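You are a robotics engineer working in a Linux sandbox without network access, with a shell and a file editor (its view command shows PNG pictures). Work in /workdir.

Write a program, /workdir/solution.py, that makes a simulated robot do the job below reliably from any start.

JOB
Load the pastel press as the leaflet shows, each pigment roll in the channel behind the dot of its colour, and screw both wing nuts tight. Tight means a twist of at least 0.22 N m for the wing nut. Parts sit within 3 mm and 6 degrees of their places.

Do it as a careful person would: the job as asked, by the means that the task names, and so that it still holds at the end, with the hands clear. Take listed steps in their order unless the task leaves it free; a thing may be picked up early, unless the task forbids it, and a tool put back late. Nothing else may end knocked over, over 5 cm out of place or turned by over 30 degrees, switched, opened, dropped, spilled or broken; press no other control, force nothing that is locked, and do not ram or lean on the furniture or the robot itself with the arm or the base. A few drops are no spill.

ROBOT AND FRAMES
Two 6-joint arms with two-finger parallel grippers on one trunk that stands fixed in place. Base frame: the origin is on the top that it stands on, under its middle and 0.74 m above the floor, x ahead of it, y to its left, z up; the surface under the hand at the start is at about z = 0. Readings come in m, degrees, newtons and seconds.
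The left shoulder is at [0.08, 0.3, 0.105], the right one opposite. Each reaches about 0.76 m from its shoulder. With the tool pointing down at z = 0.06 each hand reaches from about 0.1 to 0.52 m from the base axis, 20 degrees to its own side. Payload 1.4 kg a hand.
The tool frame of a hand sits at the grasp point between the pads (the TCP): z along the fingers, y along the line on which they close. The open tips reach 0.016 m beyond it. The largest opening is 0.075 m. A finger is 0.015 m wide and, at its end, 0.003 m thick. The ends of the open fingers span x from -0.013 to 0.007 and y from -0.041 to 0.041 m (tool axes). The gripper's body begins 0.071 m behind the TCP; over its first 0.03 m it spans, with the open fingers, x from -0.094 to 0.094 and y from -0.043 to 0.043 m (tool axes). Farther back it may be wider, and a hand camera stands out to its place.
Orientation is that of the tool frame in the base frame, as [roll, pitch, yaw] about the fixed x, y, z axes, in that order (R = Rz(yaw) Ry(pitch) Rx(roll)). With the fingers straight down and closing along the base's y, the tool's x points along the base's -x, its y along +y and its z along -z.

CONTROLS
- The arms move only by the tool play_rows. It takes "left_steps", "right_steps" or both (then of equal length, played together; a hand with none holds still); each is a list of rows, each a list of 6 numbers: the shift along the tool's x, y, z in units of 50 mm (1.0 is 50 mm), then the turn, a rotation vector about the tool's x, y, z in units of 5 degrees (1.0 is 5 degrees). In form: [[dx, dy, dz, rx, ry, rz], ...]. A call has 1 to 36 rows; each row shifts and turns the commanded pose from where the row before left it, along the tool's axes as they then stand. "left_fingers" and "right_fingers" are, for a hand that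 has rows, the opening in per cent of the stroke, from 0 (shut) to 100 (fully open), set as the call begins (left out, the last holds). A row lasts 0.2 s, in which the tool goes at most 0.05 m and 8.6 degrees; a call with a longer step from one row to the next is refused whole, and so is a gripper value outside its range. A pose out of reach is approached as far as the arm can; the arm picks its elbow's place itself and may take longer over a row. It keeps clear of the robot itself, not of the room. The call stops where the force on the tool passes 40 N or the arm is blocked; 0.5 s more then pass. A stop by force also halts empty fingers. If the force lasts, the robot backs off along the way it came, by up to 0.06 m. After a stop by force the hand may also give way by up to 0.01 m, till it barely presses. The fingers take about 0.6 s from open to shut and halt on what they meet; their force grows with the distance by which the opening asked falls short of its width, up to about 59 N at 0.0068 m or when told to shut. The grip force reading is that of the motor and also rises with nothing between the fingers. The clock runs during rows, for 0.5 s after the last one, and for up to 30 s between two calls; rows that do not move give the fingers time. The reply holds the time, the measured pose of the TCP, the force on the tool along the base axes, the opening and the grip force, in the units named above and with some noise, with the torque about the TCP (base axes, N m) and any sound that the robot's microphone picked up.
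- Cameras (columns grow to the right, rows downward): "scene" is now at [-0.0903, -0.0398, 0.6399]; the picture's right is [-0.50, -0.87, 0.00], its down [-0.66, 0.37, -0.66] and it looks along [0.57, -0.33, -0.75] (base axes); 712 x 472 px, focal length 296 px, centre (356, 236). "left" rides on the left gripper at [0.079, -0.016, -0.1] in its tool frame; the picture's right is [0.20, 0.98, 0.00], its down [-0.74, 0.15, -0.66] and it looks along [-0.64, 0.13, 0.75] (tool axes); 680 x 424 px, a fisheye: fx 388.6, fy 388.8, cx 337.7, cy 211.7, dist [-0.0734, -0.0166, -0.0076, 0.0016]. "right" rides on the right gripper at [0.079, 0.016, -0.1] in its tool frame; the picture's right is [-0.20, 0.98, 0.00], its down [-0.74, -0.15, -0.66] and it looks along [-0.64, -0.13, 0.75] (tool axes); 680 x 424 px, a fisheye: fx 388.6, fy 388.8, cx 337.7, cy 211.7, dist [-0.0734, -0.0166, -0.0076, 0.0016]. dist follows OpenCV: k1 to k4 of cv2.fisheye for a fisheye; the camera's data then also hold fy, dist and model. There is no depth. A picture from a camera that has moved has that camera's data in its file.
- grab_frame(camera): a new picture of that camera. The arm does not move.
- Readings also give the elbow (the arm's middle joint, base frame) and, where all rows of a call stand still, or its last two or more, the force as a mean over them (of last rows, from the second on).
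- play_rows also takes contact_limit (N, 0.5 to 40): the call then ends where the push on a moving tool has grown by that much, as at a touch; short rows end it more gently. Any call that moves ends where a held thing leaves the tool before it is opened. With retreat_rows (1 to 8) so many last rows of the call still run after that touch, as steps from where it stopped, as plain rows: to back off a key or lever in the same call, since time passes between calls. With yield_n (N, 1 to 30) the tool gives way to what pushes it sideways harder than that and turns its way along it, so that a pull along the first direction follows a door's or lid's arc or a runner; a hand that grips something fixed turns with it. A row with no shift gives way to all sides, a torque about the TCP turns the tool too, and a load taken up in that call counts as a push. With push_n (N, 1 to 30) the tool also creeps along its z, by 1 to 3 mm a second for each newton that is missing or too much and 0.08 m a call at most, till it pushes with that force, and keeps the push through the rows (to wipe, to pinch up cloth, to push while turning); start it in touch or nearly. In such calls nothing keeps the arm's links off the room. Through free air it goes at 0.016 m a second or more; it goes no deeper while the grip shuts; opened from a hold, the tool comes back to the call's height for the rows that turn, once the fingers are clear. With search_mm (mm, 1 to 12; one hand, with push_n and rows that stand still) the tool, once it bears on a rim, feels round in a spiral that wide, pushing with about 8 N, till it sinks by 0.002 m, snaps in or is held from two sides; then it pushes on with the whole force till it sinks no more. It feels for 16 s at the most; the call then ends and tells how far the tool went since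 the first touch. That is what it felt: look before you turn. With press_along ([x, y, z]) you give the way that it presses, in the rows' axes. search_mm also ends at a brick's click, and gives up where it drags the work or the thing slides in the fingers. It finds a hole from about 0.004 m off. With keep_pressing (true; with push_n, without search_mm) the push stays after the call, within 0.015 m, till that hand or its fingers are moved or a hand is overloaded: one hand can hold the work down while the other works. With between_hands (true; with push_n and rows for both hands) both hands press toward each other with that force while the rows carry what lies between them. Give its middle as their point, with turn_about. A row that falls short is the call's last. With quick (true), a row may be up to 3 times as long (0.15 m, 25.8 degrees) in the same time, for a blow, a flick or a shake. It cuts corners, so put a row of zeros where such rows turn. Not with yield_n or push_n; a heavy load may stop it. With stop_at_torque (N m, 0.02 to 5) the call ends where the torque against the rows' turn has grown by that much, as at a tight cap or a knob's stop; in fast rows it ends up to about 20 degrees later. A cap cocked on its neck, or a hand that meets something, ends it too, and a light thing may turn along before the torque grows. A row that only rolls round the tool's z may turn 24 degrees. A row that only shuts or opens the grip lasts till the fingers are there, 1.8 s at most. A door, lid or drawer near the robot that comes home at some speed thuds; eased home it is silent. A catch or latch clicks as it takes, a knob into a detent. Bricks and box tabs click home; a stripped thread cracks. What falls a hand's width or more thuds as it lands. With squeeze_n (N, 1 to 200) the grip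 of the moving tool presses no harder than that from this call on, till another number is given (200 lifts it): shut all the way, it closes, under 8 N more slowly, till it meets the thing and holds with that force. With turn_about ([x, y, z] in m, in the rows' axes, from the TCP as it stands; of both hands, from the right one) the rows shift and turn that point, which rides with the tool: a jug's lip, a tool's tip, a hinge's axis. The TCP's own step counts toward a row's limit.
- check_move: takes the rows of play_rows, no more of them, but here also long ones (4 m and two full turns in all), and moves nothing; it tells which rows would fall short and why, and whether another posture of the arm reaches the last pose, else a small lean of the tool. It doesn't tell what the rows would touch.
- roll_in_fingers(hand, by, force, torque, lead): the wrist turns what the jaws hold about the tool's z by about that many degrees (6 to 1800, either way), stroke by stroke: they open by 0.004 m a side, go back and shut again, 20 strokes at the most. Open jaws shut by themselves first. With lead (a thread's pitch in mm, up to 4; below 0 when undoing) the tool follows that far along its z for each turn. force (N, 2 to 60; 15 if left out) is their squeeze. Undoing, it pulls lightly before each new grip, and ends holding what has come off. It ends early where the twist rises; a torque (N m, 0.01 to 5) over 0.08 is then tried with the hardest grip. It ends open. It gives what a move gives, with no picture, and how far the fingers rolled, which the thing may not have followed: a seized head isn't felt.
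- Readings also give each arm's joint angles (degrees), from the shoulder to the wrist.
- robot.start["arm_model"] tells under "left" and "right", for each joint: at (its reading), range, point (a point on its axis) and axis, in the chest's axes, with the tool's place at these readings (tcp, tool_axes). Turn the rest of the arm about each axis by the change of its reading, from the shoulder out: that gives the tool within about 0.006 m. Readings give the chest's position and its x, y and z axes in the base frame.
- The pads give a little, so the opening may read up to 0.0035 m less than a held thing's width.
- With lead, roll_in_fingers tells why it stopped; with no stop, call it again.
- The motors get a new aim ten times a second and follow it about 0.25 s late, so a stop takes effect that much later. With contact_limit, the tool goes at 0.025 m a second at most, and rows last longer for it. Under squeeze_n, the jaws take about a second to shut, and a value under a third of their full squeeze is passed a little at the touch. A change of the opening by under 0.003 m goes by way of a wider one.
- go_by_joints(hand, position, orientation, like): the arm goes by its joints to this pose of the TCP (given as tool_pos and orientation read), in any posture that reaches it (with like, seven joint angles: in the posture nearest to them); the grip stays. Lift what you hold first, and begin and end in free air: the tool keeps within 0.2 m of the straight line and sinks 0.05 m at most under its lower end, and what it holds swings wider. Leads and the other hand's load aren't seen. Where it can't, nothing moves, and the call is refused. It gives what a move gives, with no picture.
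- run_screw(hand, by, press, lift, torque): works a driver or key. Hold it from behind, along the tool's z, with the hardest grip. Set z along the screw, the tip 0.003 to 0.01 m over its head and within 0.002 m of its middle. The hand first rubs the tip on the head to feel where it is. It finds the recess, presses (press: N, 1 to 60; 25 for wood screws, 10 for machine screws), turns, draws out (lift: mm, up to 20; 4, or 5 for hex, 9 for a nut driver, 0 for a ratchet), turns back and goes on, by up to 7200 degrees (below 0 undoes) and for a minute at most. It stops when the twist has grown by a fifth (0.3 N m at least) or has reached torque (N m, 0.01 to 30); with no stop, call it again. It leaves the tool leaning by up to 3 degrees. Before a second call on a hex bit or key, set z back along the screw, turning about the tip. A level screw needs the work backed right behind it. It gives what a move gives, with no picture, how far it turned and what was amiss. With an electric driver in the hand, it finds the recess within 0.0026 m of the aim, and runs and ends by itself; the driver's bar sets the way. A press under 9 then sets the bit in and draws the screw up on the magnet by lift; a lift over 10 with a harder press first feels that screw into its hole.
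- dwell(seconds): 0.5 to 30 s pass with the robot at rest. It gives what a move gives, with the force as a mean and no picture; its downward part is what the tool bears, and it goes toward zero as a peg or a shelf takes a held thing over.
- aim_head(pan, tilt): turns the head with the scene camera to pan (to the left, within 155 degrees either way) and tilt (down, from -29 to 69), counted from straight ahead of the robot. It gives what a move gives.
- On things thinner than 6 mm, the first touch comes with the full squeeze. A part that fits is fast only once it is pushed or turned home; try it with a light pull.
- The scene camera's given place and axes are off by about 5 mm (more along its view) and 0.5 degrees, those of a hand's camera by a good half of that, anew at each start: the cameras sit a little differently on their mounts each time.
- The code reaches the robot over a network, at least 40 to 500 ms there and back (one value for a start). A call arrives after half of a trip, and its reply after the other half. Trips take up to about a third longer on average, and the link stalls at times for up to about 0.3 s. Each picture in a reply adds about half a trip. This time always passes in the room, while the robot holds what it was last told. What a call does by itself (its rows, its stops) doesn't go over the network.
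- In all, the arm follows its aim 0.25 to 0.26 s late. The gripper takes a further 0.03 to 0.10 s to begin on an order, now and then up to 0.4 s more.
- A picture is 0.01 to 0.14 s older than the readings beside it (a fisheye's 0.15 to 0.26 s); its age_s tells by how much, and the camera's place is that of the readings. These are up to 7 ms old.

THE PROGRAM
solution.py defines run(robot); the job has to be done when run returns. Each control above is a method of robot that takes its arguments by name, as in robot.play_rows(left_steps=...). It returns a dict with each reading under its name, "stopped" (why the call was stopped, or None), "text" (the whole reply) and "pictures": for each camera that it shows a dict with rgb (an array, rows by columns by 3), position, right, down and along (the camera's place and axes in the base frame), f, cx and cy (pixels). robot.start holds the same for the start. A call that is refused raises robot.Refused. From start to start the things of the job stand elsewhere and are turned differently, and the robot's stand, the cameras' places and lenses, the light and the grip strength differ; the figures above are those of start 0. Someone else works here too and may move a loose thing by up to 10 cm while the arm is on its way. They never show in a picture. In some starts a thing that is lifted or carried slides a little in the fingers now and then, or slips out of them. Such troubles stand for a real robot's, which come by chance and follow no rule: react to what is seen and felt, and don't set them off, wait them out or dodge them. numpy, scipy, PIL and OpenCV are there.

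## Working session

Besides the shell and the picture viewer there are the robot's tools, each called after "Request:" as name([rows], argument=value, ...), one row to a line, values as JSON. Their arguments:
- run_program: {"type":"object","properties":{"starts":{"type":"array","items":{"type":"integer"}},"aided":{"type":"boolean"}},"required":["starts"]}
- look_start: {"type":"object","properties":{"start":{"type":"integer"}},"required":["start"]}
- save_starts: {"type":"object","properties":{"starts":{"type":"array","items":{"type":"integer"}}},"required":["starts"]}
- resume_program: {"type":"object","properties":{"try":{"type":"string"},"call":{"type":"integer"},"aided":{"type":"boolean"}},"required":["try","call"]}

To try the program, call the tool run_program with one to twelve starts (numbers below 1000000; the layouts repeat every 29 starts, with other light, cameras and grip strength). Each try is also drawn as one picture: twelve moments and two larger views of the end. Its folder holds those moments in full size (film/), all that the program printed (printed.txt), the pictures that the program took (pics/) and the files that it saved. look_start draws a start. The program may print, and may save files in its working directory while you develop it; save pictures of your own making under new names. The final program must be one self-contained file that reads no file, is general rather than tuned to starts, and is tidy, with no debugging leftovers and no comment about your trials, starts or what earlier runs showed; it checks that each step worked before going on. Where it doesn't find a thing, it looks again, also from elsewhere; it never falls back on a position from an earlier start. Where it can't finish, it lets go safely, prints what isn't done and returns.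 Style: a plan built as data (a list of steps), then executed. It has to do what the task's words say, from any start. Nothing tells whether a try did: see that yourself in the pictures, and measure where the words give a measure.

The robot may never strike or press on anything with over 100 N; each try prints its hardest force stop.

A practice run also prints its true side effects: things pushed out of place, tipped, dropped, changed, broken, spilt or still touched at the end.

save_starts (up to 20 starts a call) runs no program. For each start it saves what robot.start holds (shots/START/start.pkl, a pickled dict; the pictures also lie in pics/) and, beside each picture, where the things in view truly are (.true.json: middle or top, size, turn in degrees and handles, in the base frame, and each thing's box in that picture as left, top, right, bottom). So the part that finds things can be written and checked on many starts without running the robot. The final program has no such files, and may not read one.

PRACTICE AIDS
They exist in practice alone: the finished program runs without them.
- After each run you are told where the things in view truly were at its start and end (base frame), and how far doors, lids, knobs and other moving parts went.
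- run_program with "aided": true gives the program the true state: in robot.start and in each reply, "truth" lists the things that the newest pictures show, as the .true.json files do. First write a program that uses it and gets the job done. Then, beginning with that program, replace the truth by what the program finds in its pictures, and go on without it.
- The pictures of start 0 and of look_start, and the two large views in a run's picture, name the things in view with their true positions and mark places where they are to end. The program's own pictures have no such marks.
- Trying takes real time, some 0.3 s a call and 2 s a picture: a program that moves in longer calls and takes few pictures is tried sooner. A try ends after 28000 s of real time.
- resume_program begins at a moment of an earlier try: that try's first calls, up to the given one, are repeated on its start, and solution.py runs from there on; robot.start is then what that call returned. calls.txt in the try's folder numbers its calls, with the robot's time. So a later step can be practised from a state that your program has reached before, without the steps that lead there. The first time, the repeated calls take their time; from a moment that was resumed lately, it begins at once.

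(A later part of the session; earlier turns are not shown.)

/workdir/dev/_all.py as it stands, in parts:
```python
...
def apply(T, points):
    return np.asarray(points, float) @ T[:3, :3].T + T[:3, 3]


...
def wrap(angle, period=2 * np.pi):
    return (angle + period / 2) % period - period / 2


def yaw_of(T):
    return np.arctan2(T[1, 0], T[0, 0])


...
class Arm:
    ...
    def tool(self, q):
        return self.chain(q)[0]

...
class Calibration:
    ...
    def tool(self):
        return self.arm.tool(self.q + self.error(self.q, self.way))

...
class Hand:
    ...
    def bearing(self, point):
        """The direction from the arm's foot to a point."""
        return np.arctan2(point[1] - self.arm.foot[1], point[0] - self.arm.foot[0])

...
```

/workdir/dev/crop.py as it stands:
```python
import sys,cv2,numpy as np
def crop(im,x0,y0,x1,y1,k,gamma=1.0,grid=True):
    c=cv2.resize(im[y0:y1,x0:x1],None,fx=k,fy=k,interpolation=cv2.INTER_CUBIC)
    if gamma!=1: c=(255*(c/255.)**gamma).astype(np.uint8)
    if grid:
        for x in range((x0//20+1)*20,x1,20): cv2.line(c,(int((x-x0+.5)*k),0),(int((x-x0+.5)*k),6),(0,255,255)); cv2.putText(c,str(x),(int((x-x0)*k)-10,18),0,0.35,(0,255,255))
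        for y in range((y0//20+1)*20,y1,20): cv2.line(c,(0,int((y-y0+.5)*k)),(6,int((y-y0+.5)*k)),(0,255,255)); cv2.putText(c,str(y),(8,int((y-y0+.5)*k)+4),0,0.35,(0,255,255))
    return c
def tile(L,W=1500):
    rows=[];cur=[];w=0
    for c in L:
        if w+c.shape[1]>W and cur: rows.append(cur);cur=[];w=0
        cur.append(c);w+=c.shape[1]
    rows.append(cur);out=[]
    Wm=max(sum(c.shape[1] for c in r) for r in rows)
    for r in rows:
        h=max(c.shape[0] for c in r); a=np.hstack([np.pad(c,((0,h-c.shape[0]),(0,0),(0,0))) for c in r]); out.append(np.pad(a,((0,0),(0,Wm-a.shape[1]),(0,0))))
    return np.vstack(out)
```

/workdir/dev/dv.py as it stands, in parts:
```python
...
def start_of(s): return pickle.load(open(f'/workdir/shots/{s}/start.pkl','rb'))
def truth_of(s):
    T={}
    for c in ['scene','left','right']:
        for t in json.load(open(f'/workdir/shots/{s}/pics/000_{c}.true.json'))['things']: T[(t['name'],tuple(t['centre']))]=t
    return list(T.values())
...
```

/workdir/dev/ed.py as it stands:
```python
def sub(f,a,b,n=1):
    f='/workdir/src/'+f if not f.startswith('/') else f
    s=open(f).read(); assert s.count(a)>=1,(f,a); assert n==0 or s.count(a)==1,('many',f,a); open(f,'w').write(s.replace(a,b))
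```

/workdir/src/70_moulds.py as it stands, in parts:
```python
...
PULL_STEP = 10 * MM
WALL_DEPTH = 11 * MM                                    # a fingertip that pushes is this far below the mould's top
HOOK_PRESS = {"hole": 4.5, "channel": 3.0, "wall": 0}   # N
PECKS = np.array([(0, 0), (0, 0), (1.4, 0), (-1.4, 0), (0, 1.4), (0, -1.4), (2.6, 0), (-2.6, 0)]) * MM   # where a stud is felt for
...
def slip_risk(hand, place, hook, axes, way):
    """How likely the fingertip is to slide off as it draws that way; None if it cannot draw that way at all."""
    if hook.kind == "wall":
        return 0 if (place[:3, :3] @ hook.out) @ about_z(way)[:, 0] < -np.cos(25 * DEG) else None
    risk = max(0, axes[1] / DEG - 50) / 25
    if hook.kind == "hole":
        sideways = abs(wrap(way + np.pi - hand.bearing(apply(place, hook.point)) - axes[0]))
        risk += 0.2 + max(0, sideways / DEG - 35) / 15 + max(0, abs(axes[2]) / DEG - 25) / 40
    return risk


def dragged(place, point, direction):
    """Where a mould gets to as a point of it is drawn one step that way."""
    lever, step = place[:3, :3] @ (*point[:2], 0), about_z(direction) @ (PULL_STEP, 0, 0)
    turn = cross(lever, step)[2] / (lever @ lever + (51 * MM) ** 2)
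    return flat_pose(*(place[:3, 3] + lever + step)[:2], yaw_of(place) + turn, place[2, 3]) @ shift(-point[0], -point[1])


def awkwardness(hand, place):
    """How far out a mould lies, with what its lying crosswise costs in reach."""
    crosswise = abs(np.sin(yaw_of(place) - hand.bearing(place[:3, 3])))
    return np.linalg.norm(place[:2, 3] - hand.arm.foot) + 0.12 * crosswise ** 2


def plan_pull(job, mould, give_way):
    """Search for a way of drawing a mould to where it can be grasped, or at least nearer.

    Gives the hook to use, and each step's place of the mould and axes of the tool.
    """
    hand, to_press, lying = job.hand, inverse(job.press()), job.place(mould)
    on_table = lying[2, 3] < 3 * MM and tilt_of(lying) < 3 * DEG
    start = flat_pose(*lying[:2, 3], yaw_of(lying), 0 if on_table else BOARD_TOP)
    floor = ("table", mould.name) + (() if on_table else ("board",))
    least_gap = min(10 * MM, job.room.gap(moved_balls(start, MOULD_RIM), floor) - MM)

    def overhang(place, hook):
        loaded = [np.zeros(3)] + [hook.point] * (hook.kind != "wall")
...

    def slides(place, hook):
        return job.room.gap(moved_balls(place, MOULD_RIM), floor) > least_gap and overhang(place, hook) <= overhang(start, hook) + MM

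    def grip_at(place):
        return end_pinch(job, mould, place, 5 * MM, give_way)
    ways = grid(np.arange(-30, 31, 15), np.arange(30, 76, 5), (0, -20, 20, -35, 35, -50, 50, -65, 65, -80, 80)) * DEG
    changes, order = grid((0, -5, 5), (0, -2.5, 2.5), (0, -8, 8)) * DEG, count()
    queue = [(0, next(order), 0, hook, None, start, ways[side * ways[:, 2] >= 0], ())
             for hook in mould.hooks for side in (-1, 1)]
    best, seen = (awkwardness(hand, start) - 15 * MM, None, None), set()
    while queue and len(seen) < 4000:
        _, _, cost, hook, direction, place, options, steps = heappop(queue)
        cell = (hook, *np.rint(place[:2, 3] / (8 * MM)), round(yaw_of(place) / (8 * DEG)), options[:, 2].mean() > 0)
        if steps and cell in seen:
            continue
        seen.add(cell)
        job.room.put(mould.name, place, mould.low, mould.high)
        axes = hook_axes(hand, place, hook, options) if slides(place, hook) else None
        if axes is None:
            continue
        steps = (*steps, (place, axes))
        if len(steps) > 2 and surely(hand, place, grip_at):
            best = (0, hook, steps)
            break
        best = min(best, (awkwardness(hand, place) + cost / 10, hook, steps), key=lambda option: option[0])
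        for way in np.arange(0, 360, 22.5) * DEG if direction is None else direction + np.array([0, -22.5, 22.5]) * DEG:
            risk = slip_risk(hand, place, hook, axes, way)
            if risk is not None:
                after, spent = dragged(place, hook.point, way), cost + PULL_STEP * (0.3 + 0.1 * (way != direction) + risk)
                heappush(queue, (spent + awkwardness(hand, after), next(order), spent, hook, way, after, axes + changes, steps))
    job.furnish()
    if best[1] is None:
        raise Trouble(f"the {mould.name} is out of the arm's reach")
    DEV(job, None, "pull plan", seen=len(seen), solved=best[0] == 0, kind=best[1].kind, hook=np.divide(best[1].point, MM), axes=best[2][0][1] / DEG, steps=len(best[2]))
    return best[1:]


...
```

```bash
cd /workdir; cat > /tmp/e.py <<'E'
from ed import sub
sub('70_moulds.py','''    Gives the hook to use, and each step's place of the mould and axes of the tool.
''','''    A push on a wall may prepare a pull by a hole. Gives the first hook to use, and for each of its steps
    the place of the mould and the axes of the tool.
''')
sub('70_moulds.py','''    queue = [(0, next(order), 0, hook, None, start, ways[side * ways[:, 2] >= 0], ())
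             for hook in mould.hooks for side in (-1, 1)]
    best, seen = (awkwardness(hand, start) - 15 * MM, None, None), set()
    while queue and len(seen) < 4000:
        _, _, cost, hook, direction, place, options, steps = heappop(queue)
        cell = (hook, *np.rint(place[:2, 3] / (8 * MM)), round(yaw_of(place) / (8 * DEG)), options[:, 2].mean() > 0)
        if steps and cell in seen:
            continue
''','''    queue, best, seen = [], (awkwardness(hand, start) - 15 * MM, None, None), set()

    def offer(cost, place, *rest):
        heappush(queue, (cost + awkwardness(hand, place), next(order), cost, place, *rest))

    def offer_hooks(cost, place, hooks, earlier):
        for hook in hooks:
            for side in (-1, 1):
                offer(cost, place, hook, None, ways[side * ways[:, 2] >= 0], (), earlier)
    offer_hooks(0, start, mould.hooks, None)
    while queue and len(seen) < 3000:
        _, _, cost, place, hook, direction, options, steps, earlier = heappop(queue)
        grain = 8 if steps else 16
        cell = (hook, grain, options[:, 2].mean() > 0, *np.rint(np.append(place[:2, 3] / MM, yaw_of(place) / DEG) / grain))
        if cell in seen:
            continue
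''')
sub('70_moulds.py','''            best = (0, hook, steps)
            break
        best = min(best, (awkwardness(hand, place) + cost / 10, hook, steps), key=lambda option: option[0])
''','''            best = (0, *(earlier or (hook, steps)))
            break
        best = min(best, (awkwardness(hand, place) + cost / 10, *(earlier or (hook, steps))), key=lambda option: option[0])
        if hook.kind == "wall" and len(steps) > 2:
            holes = [other for other in mould.hooks if other.kind == "hole"]
            nearest = min(holes, key=lambda hole: np.linalg.norm(apply(place, hole.point)[:2] - hand.arm.foot))
            offer_hooks(cost + PULL_STEP, place, [nearest], (hook, steps))
''')
sub('70_moulds.py','''                after, spent = dragged(place, hook.point, way), cost + PULL_STEP * (0.3 + 0.1 * (way != direction) + risk)
                heappush(queue, (spent + awkwardness(hand, after), next(order), spent, hook, way, after, axes + changes, steps))
''','''                spent = cost + PULL_STEP * (0.3 + 0.1 * (way != direction) + risk)
                offer(spent, dragged(place, hook.point, way), hook, way, axes + changes, steps, earlier)
''')
E
PYTHONPATH=dev python /tmp/e.py; cd dev; time python pulls.py '(9,24,11,13)' ../v/a.png
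```

```text
 9 | L: pinch L38 sh241 grasp [0s] | U: W6(0,50,-65) H5(0,55,-50) pinch L52 sh86 grasp [9s]
24 | L: grasp [0s] | U: W5(0,50,-80) H9(15,60,-50) H4(15,55,0) pinch L52 sh58 grasp [14s]
11 | L: pinch L45 sh360 grasp [0s] | U: H6(0,60,50) pinch L52 sh240 grasp [2s]
13 | L: pinch L45 sh22 grasp [0s] | U: H8(0,65,50) H3(0,55,0) pinch L55 sh-21 grasp [3s]
real	0m30.437s
user	0m30.369s
sys	0m0.142s
```

View /workdir/v/a.png

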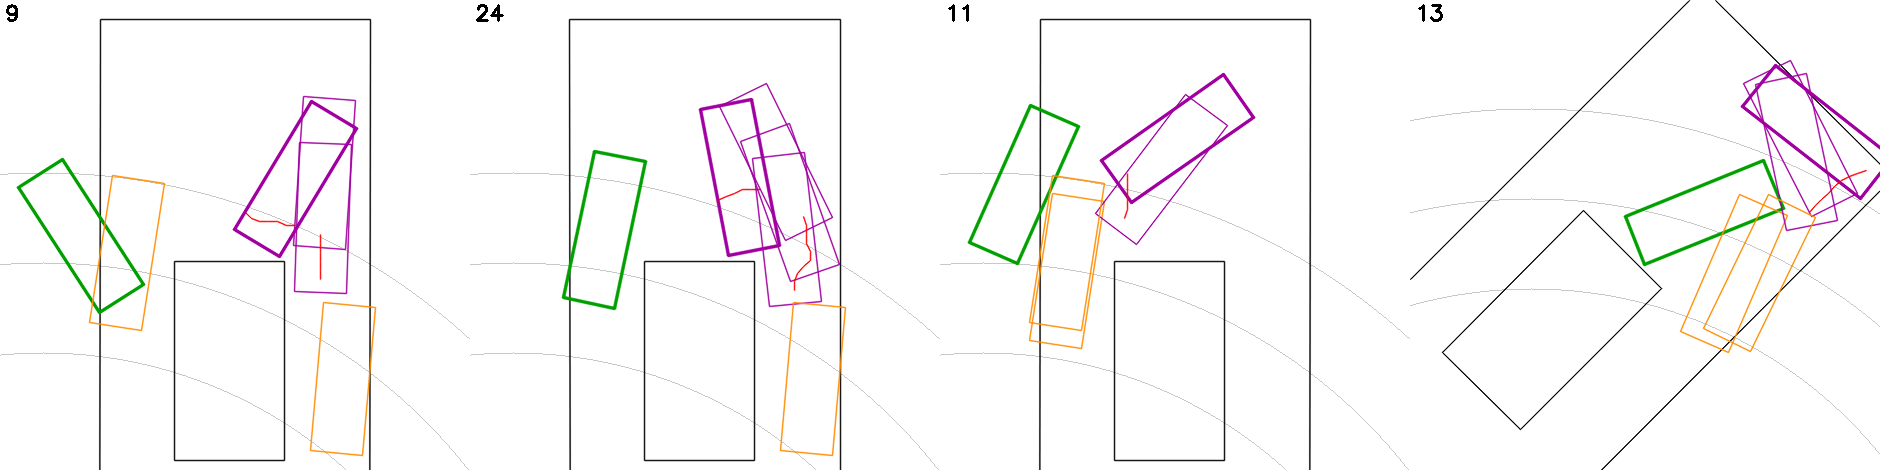

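```bash
cd /workdir; cat > /tmp/e.py <<'E'
from ed import sub
sub('70_moulds.py','''    risk = max(0, axes[1] / DEG - 50) / 25
    if hook.kind == "hole":
        sideways = abs(wrap(way + np.pi - hand.bearing(apply(place, hook.point)) - axes[0]))
        risk += 0.2 + max(0, sideways / DEG - 35) / 15 + max(0, abs(axes[2]) / DEG - 25) / 40
    return risk
''','''    shallow = max(0, (axes[1] + 0.16 * abs(axes[2])) / DEG - 54)
    sideways = abs(wrap(way + np.pi - hand.bearing(apply(place, hook.point)) - axes[0])) / DEG
    return 0.2 + shallow / 8 + max(0, sideways - 35) / 15 if hook.kind == "hole" else shallow / 25
''')
sub('70_moulds.py','"hole": 4.5','"hole": 6.5')
E
PYTHONPATH=dev python /tmp/e.py; awk '/^211 pulled/{f=1} f' runs/035_start218/log.txt | grep -v "  fix" | cut -c1-260 | head -30; for s in 219 228; do echo == $s; awk '/STEP 12/{f=1} f' runs/035_start$s/log.txt | grep -v "  fix" | cut -c1-300 | head -32; done
```

```text
211 pulled way=[-21.213  21.213   0.   ] miss=[13.1 -6.  10.1 -1.9 -2.8  0.5] F=[ 0.7 -1.2  4.6]
214 track upper mould share 0.31 n 179 by=[-10.9   4.8   3.5  -0.   -4.4 -11.2] true=[ 10.  -14.9  -3.4]
214 found upper mould share 0.79 n 162 true=[-13.   19.   11.3]
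216 track upper mould share 0.76 n 171 by=[ 0.8  3.9  1.2 -0.2 -0.   0.2] true=[-13.2  15.1  10. ]
216 carry plan lean=37.5 at=[-64.696   0.     23.193] askew=0. to=[ 0.575 -0.554]
216 TROUBLE why=set the upper mould on the studs: there is no clear way for the arm @ fit_mould>within_grasp>carry_closer>pick>close_in>go>route
219 track upper mould share 0.78 n 166 by=[-0.1 -0.7  0.3  0.4 -1.2  1.6] true=[-12.9  15.9   9.8]
219 TROUBLE why=set the upper mould on the studs: there is no clear way for the arm @ fit_mould>pick>close_in>go>route
222 track upper mould share 0.78 n 166 by=[-0.1 -0.1 -0.2 -0.  -0.1  0.1] true=[-12.9  16.   10. ]
222 TROUBLE why=set the upper mould on the studs: there is no clear way for the arm @ fit_mould>pick>close_in>go>route
225 track upper mould share 0.74 n 168 by=[ 1.3  1.5  0.8  0.2 -1.4  2. ] true=[-13.5  14.4   9.1]
225 carry plan lean=37.5 at=[-64.696   0.     23.193] askew=0. to=[ 0.575 -0.554]
225 TROUBLE why=set the upper mould on the studs: there is no clear way for the arm @ fit_mould>within_grasp>carry_closer>pick>close_in>go>route
228 track upper mould share 0.75 n 171 by=[ 0.5 -1.3 -0.6 -0.3  0.3 -0.4] true=[-14.4  15.5   9.6]
228 carry plan lean=37.5 at=[-64.696   0.     23.193] askew=0. to=[ 0.575 -0.554]
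228 TROUBLE why=set the upper mould on the studs: there is no clear way for the arm @ fit_mould>within_grasp>carry_closer>pick>close_in>go>route
== 219
STEP 12 screw the near wing nut tight cpu 57
364 track second wing nut share 0.94 n 61 by=[0.2 0.3 0.8 0.2 0.  0. ] true=[-1.2  1.4  0.3]
364 nut plan merit=11.594 lean=30. span=180.
366 track second wing nut share 0.94 n 61 by=[-0.4  0.1 -0.1 -0.1  0.1 -0.1] true=[-1.3  1.   0.4]
368 track second wing nut share 0.94 n 13 by=[-0.   0.3  0.1 -0.  -0.  -0.7] true=[-1.6  0.9  0.3]
368 TROUBLE why=screw the near wing nut tight: the second wing nut is not where it was seen @ fit_nut>start_nut>pick>close_in
371 track second wing nut share 0.00 n 0 by=[0. 0. 0. 0. 0. 0.] true=[-1.3  1.   0.4]
374 survey
376 survey
379 survey
382 survey
384 survey
386 survey
388 survey
388 found second wing nut share 0.94 n 69 true=[-1.6  0.9  1.2]
390 track second wing nut share 0.92 n 72 by=[ 1.3  1.1  0.7  0.1 -0.4 -0.1] true=[-0.4 -0.2  0.5]
390 nut plan merit=11.586 lean=30. span=180.
392 track second wing nut share 0.94 n 65 by=[ 0.3 -0.4  1.4 -0.2  0.1  0.3] true=[-0.1  0.2 -0.9]
394 track second wing nut share 0.96 n 28 by=[-0.  -0.  -0.5  0.  -0.1  0.7] true=[-0.   0.2 -0.3]
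399 at second wing nut miss=[ 19.6 -62.4 -40.4 -20.7  -5.3 -39.9]
400 TROUBLE why=screw the near wing nut tight: the fingers did not close on the second wing nut @ fit_nut>start_nut>pick
   STOP 401 stopped in row 4 (left hand): the arm was blocked (arm near the robot's body); the commanded pose is now the measured one
401 TROUBLE why=recover: stopped in row 4 (left hand): the arm was blocked (arm near the robot's body) @ recover>let_go>run>_play>_take
404 track second wing nut share 0.91 n 63 by=[-0.1  0.2  0.1 -0.  -0.  -0.9] true=[-0.2  0.1 -0.4]
404 nut plan merit=11.59 lean=30. span=180.
406 track second wing nut share 0.93 n 64 by=[ 0.7  0.  -0.2 -0.1  0.1  0. ] true=[-0.3  0.8 -0.2]
408 track second wing nut share 0.94 n 64 by=[-0.3 -0.2  0.2 -0.1  0.   0. ] true=[-0.1  0.5 -0.5]
413 at second wing nut miss=[  7.4 -12.7 -74.  -13.   -2.4 -16.8]
414 TROUBLE why=screw the near wing nut tight: the fingers did not close on the second wing nut @ fit_nut>start_nut>pick
417 track second wing nut share 0.87 n 68 by=[-0.   0.8 -1.1  0.1  0.1 -0.4] true=[-0.9  0.4  0.6]
417 nut plan merit=11.58 lean=30. span=180.
419 track second wing nut share 0.81 n 68 by=[-0.8  0.   0.8  0.   0.1  0.1] true=[-0.8 -0.3 -0.2]
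== 228
STEP 12 screw the near wing nut tight cpu 53
339 track second wing nut share 0.94 n 64 by=[ 2.3  0.8  1.3  0.3 -0.3  0.4] true=[-0.9  1.7  0.7]
339 nut plan merit=11.609 lean=30. span=170.
341 track second wing nut share 0.94 n 64 by=[-1.  -0.1 -0.1  0.1  0.4  0.7] true=[-0.1  1.3  0.8]
343 track second wing nut share 0.94 n 63 by=[ 0.6  0.4  0.5  0.1  0.1 -0.4] true=[-0.9  1.3  0.3]
348 at second wing nut miss=[ 10.   -0.8 -50.   -3.2  -3.6   6.5]
349 TROUBLE why=screw the near wing nut tight: the fingers did not close on the second wing nut @ fit_nut>start_nut>pick
352 track second wing nut share 0.84 n 65 by=[ 1.  -0.3 -0.7 -0.1 -0.1 -0.4] true=[-1.5  2.1  1. ]
352 nut plan merit=11.615 lean=30. span=170.
354 track second wing nut share 0.96 n 64 by=[-1.   0.   1.1  0.2 -0.   0.7] true=[-0.6  1.6 -0.1]
356 track second wing nut share 0.95 n 64 by=[ 0.4 -0.4 -0.7 -0.  -0.  -0.3] true=[-0.7  2.1  0.6]
361 at second wing nut miss=[ 22.5  -3.  -50.1  -2.3  -4.1  10.5]
362 TROUBLE why=screw the near wing nut tight: the fingers did not close on the second wing nut @ fit_nut>start_nut>pick
365 track second wing nut share 0.93 n 64 by=[ 0.8 -0.1 -0.5 -0.2 -0.  -0.6] true=[-1.3  2.5  1.1]
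365 nut plan merit=11.615 lean=30. span=170.
367 track second wing nut share 0.94 n 64 by=[-0.7  0.2  1.   0.1  0.   0.5] true=[-0.9  1.9  0.1]
369 track second wing nut share 0.55 n 62 by=[ 0.6  0.  -0.2 -0.1  0.   0.5] true=[-1.4  2.2  0.3]
369 TROUBLE why=screw the near wing nut tight: the second wing nut is not where it was seen @ fit_nut>start_nut>pick>close_in
372 track second wing nut share 0.91 n 65 by=[ 0.8  0.1 -1.1 -0.2 -0.1 -0.5] true=[-1.6  2.2  1.2]
372 nut plan merit=11.62 lean=30. span=170.
374 track second wing nut share 0.90 n 59 by=[-1.4  0.8  0.4  0.  -0.  -0.1] true=[-0.8  0.7  0.7]
376 track second wing nut share 0.89 n 59 by=[ 0.1 -0.  -0.  -0.  -0.  -0.1] true=[-0.9  0.8  0.8]
381 at second wing nut miss=[ 48.3 -30.2 -98.7 -19.7 -21.7  36.4]
382 TROUBLE why=screw the near wing nut tight: the fingers did not close on the second wing nut @ fit_nut>start_nut>pick
385 track second wing nut share 0.93 n 65 by=[ 0.5 -0.1 -1.1 -0.1  0.3 -0.2] true=[-1.3  1.2  1.9]
385 nut plan merit=11.633 lean=30. span=170.
387 track second wing nut share 0.96 n 36 by=[-0.9  0.3  1.1  0.1  0.1  0.1] true=[-0.7  0.5  0.8]
389 track second wing nut share 0.96 n 41 by=[-0.   0.1  0.2 -0.   0.  -0. ] true=[-0.7  0.4  0.6]
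394 at second wing nut miss=[ 40.  -16.8 -90.3 -14.4 -23.5  34.9]
395 TROUBLE why=screw the near wing nut tight: the fingers did not close on the second wing nut @ fit_nut>start_nut>pick
```

```bash
cd /workdir; cat src/80_nuts.py; sed -n '/^class Nut/,$p' src/37_parts.py
```

```text
# ---------------------------------------------------------------------------------------- nuts

PITCH = 1.25 * MM
OVER_WINGS = 28 * MM          # the fingertips pass over the wings this much higher than they grip
ROUND_WINGS = 55 * MM         # and clear them at this opening
WING_PLAY = 21 * DEG          # with the hub between the pads, the wings meet them at this angle
WRIST = 10.0                  # N m that the wrist gives for each radian by which it trails
SNUG, TIGHT = 0.35, 0.6       # N m: what a grip on the wings' ends can give, and what is aimed at


def on_stud(job, end, heading, height):
    """The place of a level nut on the axis of the stud at one end of the press."""
    return flat_pose(*apply(job.press(), (end * STUD_X, 0, 0))[:2], heading, height)


def turning_ranges(job, nut, end, heights):
    """The runs of headings over which the hand can work a nut, as (lean, lowest, highest); the handiest first."""
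    hand, ranges = job.hand, []
    headings = hand.bearing(on_stud(job, end, 0, 0)[:3, 3]) + np.arange(-90, 91, 5) * DEG
    for lean in np.arange(15, 61, 5) * DEG:
        def free(heading):
            targets = (on_stud(job, end, heading, height) @ tips_down(lean, 3 * MM) for height in heights)
            return all(hand.grasp_gap(target, ROUND_WINGS, (nut.name, ("stud", end))) > 6 * MM for target in targets)
        runs = [list(run) for ok, run in groupby(headings, free) if ok]
        ranges += [(lean, run[0], run[-1]) for run in runs if len(run) > 3]
    return sorted(ranges, key=lambda run: abs(run[0] - 30 * DEG) - min(run[2] - run[1], 160 * DEG))


def best_stroke(nut_yaw, ranges, firm):
    """The stroke that turns a nut farthest: lean, first and last heading, and how the wings stand to the first.

    Fingers that close with the wings about along them take the hub; with the wings about across
    they take the wings' ends. In between they would wedge, or turn the nut back. A `firm` stroke
    takes the hub if it can, since the fingers slip off the ends as the nut comes tight.
    """
    options = []
    for rank, (lean, low, high) in enumerate(ranges):
        for first in np.arange(high, low + 9 * DEG, -2.5 * DEG):
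            wings = (nut_yaw - first + 15 * DEG) % np.pi - 15 * DEG
            if wings < 55 * DEG or abs(wings - np.pi / 2) < 15 * DEG:
                gain = first - low + (wings - WING_PLAY if wings < 55 * DEG else 0)
                bonus = np.pi * (firm and wings < 55 * DEG and gain > 12 * DEG)
                options.append((gain + bonus - 2 * DEG * rank, lean, first, low, wings))
    if not options:
        raise Trouble("the hand cannot get a grip on a wing nut")
    return max(options)[1:]


def see_on_stud(job, nut, end):
    """Measure how a nut on a stud is turned and how high it sits."""
    view, before = job.look(), job.place(nut)
    job.screen(view, nut)
    places = [on_stud(job, end, yaw_of(before) + turn, before[2, 3]) for turn in np.arange(4) * np.pi / 4]
    fit = best_fit(search_edges(view, nut_outline, place, spread([1.2, 1.2, 1.5], [0.5, 0.5, 20]), 300, 2) for place in places)
    DEV(job, view, "on stud", [(nut_outline, fit.place)], fit=fit, now=untwist(inverse(levelled(before)) @ fit.place), z=fit.place[2, 3] / MM, yaw=yaw_of(fit.place) / DEG % 180)
    if fit.share < 0.5:
        nut.fitted = False
        raise Trouble(f"the {nut.name} does not show on its stud")
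    job.note(nut, on_stud(job, end, yaw_of(fit.place), fit.place[2, 3]))


def free_spot(job, part):
    """A place on the board, within easy reach and near a part, that has room round it."""
    points = apply(job.press(), grid(np.arange(-330, 331, 15), np.arange(-105, 106, 15), 20) * MM)
    room = job.room.gaps(np.column_stack([points, np.zeros(len(points))]), ("table", "board", part.name))
    out, away = (np.linalg.norm(points[:, :2] - point[:2], axis=1) for point in (job.hand.arm.foot, job.place(part)[:3, 3]))
    return points[np.argmax(np.minimum(room, 50 * MM) - 0.5 * np.maximum(0, np.abs(out - 0.33) - 0.07) - 0.05 * away), :2]


def stand_up(job, nut):
    """Take a nut that lies on its side by the ends of its wings, tip the hand over and set the nut down."""
    hand, jaws, spot = job.hand, nut.BY_WING_ENDS, free_spot(job, nut)
    corners, leans = np.vstack(NUT_BODIES) * MM, np.arange(-40, 61, 5) * DEG

    def astride(lean, side, place):
        wings = apply(place, (0, 0, 14 * MM))
        return flat_pose(*wings[:2], yaw_of(place) + side, apply(place, corners)[:, 2].min()) @ tips_down(lean, 1.5 * MM)

    def set_down(lean, heading, held):
        turned = pose(pointing(heading, lean))
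        lowest = min(apply(turned @ held, corners)[:, 2].min(), apply(turned, FINGER[:3] * MM)[:, 2].min())
        return shift(*spot - (turned @ held)[:2, 3], BOARD_TOP + 2 * MM - lowest) @ turned

    def room_at(target):
        return min(hand.grasp_gap(stage, jaws.opening, (nut.name,)) for stage in (raised(target, 2 * MM), raised(target, 30 * MM)))
    options = []
    ends = [(lean, swing) for lean in leans for swing in np.arange(-90, 91, 45) * DEG
            if room_at(pose(pointing(hand.bearing(spot) + swing, lean), (*spot, BOARD_TOP + 18 * MM))) > 0]
    for lean, side, askew in grid(leans, (-np.pi / 2, np.pi / 2), (0, -20 * DEG, 20 * DEG)):
        grasp = astride(lean, side + askew, job.place(nut))
        room, held = min(room_at(grasp), 6 * MM), inverse(grasp) @ job.place(nut)
        for last_lean, swing in ends if room > -8 * MM else ():
            tilt = tilt_of(set_down(last_lean, hand.bearing(spot) + swing, held) @ held)
            merit = 2 * room / MM - max(tilt / DEG, 15) / 2 - abs(swing) - abs(askew) / DEG
            options.append((merit, tilt, lean, side + askew, last_lean, swing))
    if not options:
        raise Trouble(f"the {nut.name} lies where it cannot be stood up")
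    merit, tilt, lean, side, last_lean, swing = max(options)
    DEV(job, None, "stand up", merit=merit, tilt=tilt / DEG, lean=lean / DEG, last=last_lean / DEG, swing=swing / DEG, spot_xy=spot)
    pick(job, nut, partial(astride, lean, side), (45 * MM, 22 * MM), jaws)
    target = set_down(last_lean, hand.bearing(spot) + swing, job.held)
    hand.go(raised(target, 25 * MM), margin=15 * MM)
    DEV(job, hand.look(), "tipped nut", [(nut_outline, job.place(nut))])
    hand.move(raised(target, -2 * MM), 3 * MM, free=False)
    let_go(job, 66 * MM)
    job.note(nut, flat_pose(*spot, yaw_of(job.place(nut)), BOARD_TOP))


def start_nut(job, nut, end):
    """Pick up a nut, set it on a stud and give it its first turn."""
    hand = job.hand
    ranges = turning_ranges(job, nut, end, (STUD_TOP - 8 * MM, STUD_TOP + 15 * MM))
    if not ranges:
        raise Trouble("the stud is out of the arm's reach")
    options = [(*clearest_grasp(job, nut, [tips_down(lean, 2 * MM)]), low, high) for lean, low, high in ranges]
    merit, grasp, low, high = max(options, key=lambda option: min(option[0], 5 * MM))
    DEV(job, None, "nut plan", merit=merit / MM, lean=180 - tilt_of(grasp) / DEG, span=(high - low) / DEG)
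    job.note(nut, job.place(nut) @ flat_pose(0, 0, np.pi * (grasp[0, 2] < 0)))
    grasp = flat_pose(0, 0, np.pi * (grasp[0, 2] < 0)) @ grasp
    pick(job, nut, lambda place: levelled(place) @ grasp, (45 * MM, 22 * MM), nut.JAWS)
    check_hold(job, hand.look())

    def at(heading, height, aside=(0, 0)):
        return on_stud(job, end, heading, STUD_TOP + height) @ shift(*aside) @ inverse(job.held)
    hand.go(hand.above(at(high, 0), 25 * MM), margin=15 * MM)
    check_hold(job, job.look())
    hand.move(at(high, 8 * MM), 5 * MM)
    for aside in PECKS:
        check_hold(job, job.look())
        hand.arrive(at(high, 3 * MM, aside), 0.5 * MM, job.held[:3, 3])
        hand.move(at(high, -10 * MM, aside), 1.5 * MM, free=False)
        DEV(job, None, "nut down", now=untwist(inverse(on_stud(job, end, high, STUD_TOP)) @ job.place(nut)), F=hand.force())
        if job.place(nut)[2, 3] < STUD_TOP - 2.5 * MM:
            break
        hand.move(at(high, 8 * MM), 3 * MM, free=False)
    else:
        raise Trouble(f"the {nut.name} does not go onto its stud")
    path = [hand.arm.solve(at(heading, -10 * MM))[0] for heading in np.linspace(high, low, 2 + int((high - low) / (6 * DEG)))]
    job.release()
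    nut.fitted = True
    hand.run(path, free=False)
    job.note(nut, on_stud(job, end, low, STUD_TOP - 4.5 * MM))
    let_go(job, ROUND_WINGS, OVER_WINGS)


def stroke(job, nut, end, ranges, firm):
    """Grip a nut afresh and turn it on; gives the twist that it took."""
    hand = job.hand

    def at(heading):
        return on_stud(job, end, heading, max(job.place(nut)[2, 3], NUT_SEAT)) @ tips_down(lean, 3 * MM)

    def turn(headings, **options):
        try:
            hand.run([hand.arm.solve(at(heading))[0] for heading in headings], free=False, **options)
        except Stop as stop:
            if "left the tool" in str(stop):
                return low, SNUG
            if "torque" not in str(stop):
                raise
            return headings[-1] + wrap(yaw_of(hand.tool() @ inverse(at(headings[-1])))), 0.0
        return headings[-1], -WRIST * hand.miss(at(headings[-1]))[5]
    lean, first, low, wings = best_stroke(yaw_of(job.place(nut)), ranges, firm)
    hand.go(hand.above(at(first), OVER_WINGS), ROUND_WINGS, 8 * MM)
    see_on_stud(job, nut, end)
    lean, first, low, wings = best_stroke(yaw_of(job.place(nut)), ranges, firm)
    if np.abs(hand.miss(at(first))[3:]).max() > 8 * DEG:
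        hand.go(hand.above(at(first), OVER_WINGS), ROUND_WINGS, 8 * MM)
    hand.move(at(first), 7 * MM, free=False)
    by_hub = wings < 55 * DEG
    sweep = np.linspace(first, low, 2 + int((first - low) / (7.5 * DEG)))
    heading, twist_now = turn([first] * 2 + list(sweep), opening=0, stop_at_torque=SNUG)
    DEV(job, None, "   swept", left=(heading - low) / DEG, twist=twist_now, T=hand.torque()[2], opening=hand.opening() / MM)
    while heading > low + 2 * DEG and twist_now < (TIGHT if by_hub else SNUG):
        heading, twist_now = turn(np.linspace(heading, max(low, heading - (6 if twist_now > 0.2 else 9) * DEG), 3)[1:])
        DEV(job, None, "   turn", left=(heading - low) / DEG, twist=twist_now, T=hand.torque()[2], opening=hand.opening() / MM)
    wings = WING_PLAY if by_hub and twist_now > 0.2 else min(wings, WING_PLAY) if by_hub else wings
    job.note(nut, on_stud(job, end, heading + wings, job.place(nut)[2, 3] - PITCH * (first - heading) / (2 * np.pi)))
    DEV(job, None, "stroke", lean=lean / DEG, wings=wings / DEG, turned=(first - heading) / DEG, twist=twist_now)
    let_go(job, ROUND_WINGS, OVER_WINGS)
    return twist_now


def tighten(job, nut, end):
    """Turn a nut on, stroke by stroke, till it is down and tight."""
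    ranges, snug = turning_ranges(job, nut, end, (NUT_SEAT + 2 * MM, STUD_TOP + 10 * MM)), 0
    DEV(job, None, "ranges", ranges=np.array([(lean, high - low) for lean, low, high in ranges[:4]]) / DEG)
    for _ in range(100):
        twist_now = stroke(job, nut, end, ranges, snug > 0 or job.place(nut)[2, 3] < NUT_SEAT + 0.5 * MM)
        snug = snug + 1 if twist_now >= SNUG else 0
        if twist_now > TIGHT or snug > 2:
            see_on_stud(job, nut, end)
            if job.place(nut)[2, 3] > NUT_SEAT + 2.5 * MM:
                raise Trouble(f"the {nut.name} binds before it is down")
            return
    raise Trouble(f"the {nut.name} does not come tight")


def fit_nut(job, nut, far):
    """Screw a nut tight on the stud that is farther from the arm, or on the nearer one."""
    end = int(np.sign(np.cos(yaw_of(job.press()) - job.hand.bearing(job.press()[:3, 3])))) * (1 if far else -1)
    bearing = job.hand.bearing(on_stud(job, end, 0, 0)[:3, 3])
    make_way(job, [on_stud(job, end, bearing + turn, NUT_SEAT) @ tips_down(40 * DEG, 0) for turn in (-20 * DEG, 0, 20 * DEG)])
    for _ in range(5):
        if nut.fitted:
            return tighten(job, nut, end)
        locate(job, nut)
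        if tilt_of(job.place(nut)) > 40 * DEG:
            stand_up(job, nut)
        elif np.linalg.norm((job.place(nut) - on_stud(job, end, 0, 0))[:2, 3]) < 6 * MM:
            nut.fitted = True
        else:
            start_nut(job, nut, end)
    raise Trouble(f"the {nut.name} does not stay upright")


class Nut(Part):
    LYING, HELD = spread([5, 5, 4], [1, 1, 10]), spread([1.5, 0.3, 1.5], [1, 2, 2])
    LEAST_SHARE, LEAST_COUNT = 0.65, 20
    JAWS, BY_WING_ENDS = Jaws(40 * MM, 16.5 * MM, 200), Jaws(56 * MM, 39.5 * MM, 15)

    def __init__(self, name):
        super().__init__(name, nut_outline, "brass", (-20.5, -9, 0), (20.5, 9, 25), 0.02)
        self.core = np.vstack([grid((-15, 15), 0, (14, 19)), grid((-7, 7), 0, 7)]) * MM

    def guesses(self, view, masks, room):
        standing = [(about_z(k * np.pi / 4), spread([4, 4, 3], [1, 1, 15])) for k in range(4)]
        fallen = [(about_z(k * np.pi / 5) @ about_x(100 * DEG), spread([3, 3, 3], [14, 14, 14])) for k in range(10)]
        return [(pose(R, point) @ shift(z=-10 * MM), doubt) for R, doubt in standing + fallen * self.upset
                for point in patches(view, masks[self.colour], room, 10 * MM, 500 * MM ** 2)]
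```

```bash
cd /workdir; python - <<'E'
import cv2,sys
sys.path.insert(0,'dev')
from crop import tile
import glob
a=cv2.imread(sorted(glob.glob('runs/035_start228/film/*'))[-1]); print(a.shape)
L=[a,cv2.imread(sorted(glob.glob('runs/035_start219/film/*'))[-1])]
for f in ('runs/035_start218/dbg/0216*','runs/035_start218/dbg/0219*'): L.append(cv2.resize(cv2.imread(glob.glob(f)[0]),(900,561)))
cv2.imwrite('v/a.png',tile(L,1900))
E
python - <<'E'
import sys; sys.path.insert(0,'/workdir/dev')
from lab import *
import collections
for s in range(29):
    T=truth_of(s); b=[t for t in T if t['name']=='press work board']; 
    left=b and b[0]['centre'][1]>0; foot=np.array([.08,.3 if left else -.3])
    d=sorted((round(float(np.linalg.norm(t['centre'][:2]-foot)),2),t['name'][:4],tuple(np.round(t['centre'][:2],2))) for t in T if 'nut' in t['name'] or 'roll' in t['name'])
    print(s,'L' if left else 'R',d[:2])
print(start_of(0)['arm_model']['left']['point'])
E
```

```text
(400, 640, 3)
0 R [(0.26, 'yell', (np.float64(0.27), np.float64(-0.13))), (0.27, 'blue', (np.float64(0.31), np.float64(-0.17)))]
1 R [(0.26, 'blue', (np.float64(0.24), np.float64(-0.1))), (0.26, 'red ', (np.float64(0.28), np.float64(-0.14)))]
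2 R [(0.26, 'blue', (np.float64(0.24), np.float64(-0.1))), (0.26, 'red ', (np.float64(0.28), np.float64(-0.14)))]
3 R [(0.21, 'blue', (np.float64(0.24), np.float64(-0.17))), (0.21, 'yell', (np.float64(0.2), np.float64(-0.13)))]
4 R [(0.26, 'blue', (np.float64(0.24), np.float64(-0.1))), (0.26, 'red ', (np.float64(0.28), np.float64(-0.14)))]
5 R [(0.26, 'blue', (np.float64(0.24), np.float64(-0.1))), (0.26, 'red ', (np.float64(0.28), np.float64(-0.14)))]
6 R [(0.21, 'blue', (np.float64(0.24), np.float64(-0.17))), (0.21, 'yell', (np.float64(0.2), np.float64(-0.13)))]
7 R [(0.26, 'blue', (np.float64(0.24), np.float64(-0.1))), (0.26, 'red ', (np.float64(0.28), np.float64(-0.14)))]
8 R [(0.26, 'blue', (np.float64(0.24), np.float64(-0.1))), (0.26, 'red ', (np.float64(0.28), np.float64(-0.14)))]
9 L [(0.21, 'wing', (np.float64(0.24), np.float64(0.17))), (0.28, 'wing', (np.float64(0.33), np.float64(0.17)))]
10 R [(0.21, 'blue', (np.float64(0.24), np.float64(-0.17))), (0.21, 'yell', (np.float64(0.2), np.float64(-0.13)))]
11 L [(0.21, 'wing', (np.float64(0.24), np.float64(0.17))), (0.29, 'wing', (np.float64(0.33), np.float64(0.16)))]
12 R [(0.2, 'red ', (np.float64(0.25), np.float64(-0.19))), (0.21, 'blue', (np.float64(0.24), np.float64(-0.17)))]
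13 R [(0.26, 'yell', (np.float64(0.27), np.float64(-0.13))), (0.27, 'blue', (np.float64(0.31), np.float64(-0.17)))]
14 R [(0.26, 'yell', (np.float64(0.27), np.float64(-0.13))), (0.27, 'blue', (np.float64(0.31), np.float64(-0.17)))]
15 R [(0.26, 'yell', (np.float64(0.27), np.float64(-0.13))), (0.27, 'blue', (np.float64(0.31), np.float64(-0.17)))]
16 L [(0.16, 'wing', (np.float64(0.14), np.float64(0.15))), (0.2, 'wing', (np.float64(0.22), np.float64(0.15)))]
17 R [(0.26, 'blue', (np.float64(0.24), np.float64(-0.1))), (0.26, 'red ', (np.float64(0.28), np.float64(-0.14)))]
18 R [(0.26, 'yell', (np.float64(0.27), np.float64(-0.13))), (0.27, 'blue', (np.float64(0.31), np.float64(-0.17)))]
19 L [(0.15, 'wing', (np.float64(0.14), np.float64(0.17))), (0.2, 'wing', (np.float64(0.23), np.float64(0.17)))]
20 R [(0.21, 'blue', (np.float64(0.24), np.float64(-0.17))), (0.21, 'yell', (np.float64(0.2), np.float64(-0.13)))]
21 R [(0.26, 'blue', (np.float64(0.24), np.float64(-0.1))), (0.26, 'red ', (np.float64(0.28), np.float64(-0.14)))]
22 R [(0.26, 'blue', (np.float64(0.24), np.float64(-0.1))), (0.26, 'red ', (np.float64(0.28), np.float64(-0.14)))]
23 R [(0.26, 'blue', (np.float64(0.24), np.float64(-0.1))), (0.26, 'red ', (np.float64(0.28), np.float64(-0.14)))]
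24 L [(0.2, 'wing', (np.float64(0.23), np.float64(0.18))), (0.28, 'wing', (np.float64(0.33), np.float64(0.17)))]
25 L [(0.13, 'wing', (np.float64(0.14), np.float64(0.18))), (0.2, 'wing', (np.float64(0.23), np.float64(0.17)))]
26 R [(0.21, 'blue', (np.float64(0.24), np.float64(-0.17))), (0.21, 'yell', (np.float64(0.2), np.float64(-0.13)))]
27 R [(0.26, 'yell', (np.float64(0.27), np.float64(-0.13))), (0.27, 'blue', (np.float64(0.31), np.float64(-0.17)))]
28 L [(0.13, 'wing', (np.float64(0.13), np.float64(0.18))), (0.2, 'wing', (np.float64(0.23), np.float64(0.17)))]
[[0.06, 0.3, -0.0409], [0.08, 0.2998, 0.0], [0.08, 0.2998, 0.0], [0.1921, 0.2988, 0.239], [0.4439, 0.2964, 0.2531], [0.4828, 0.2961, 0.1787], [0.443, 0.296, 0.1438]]
```

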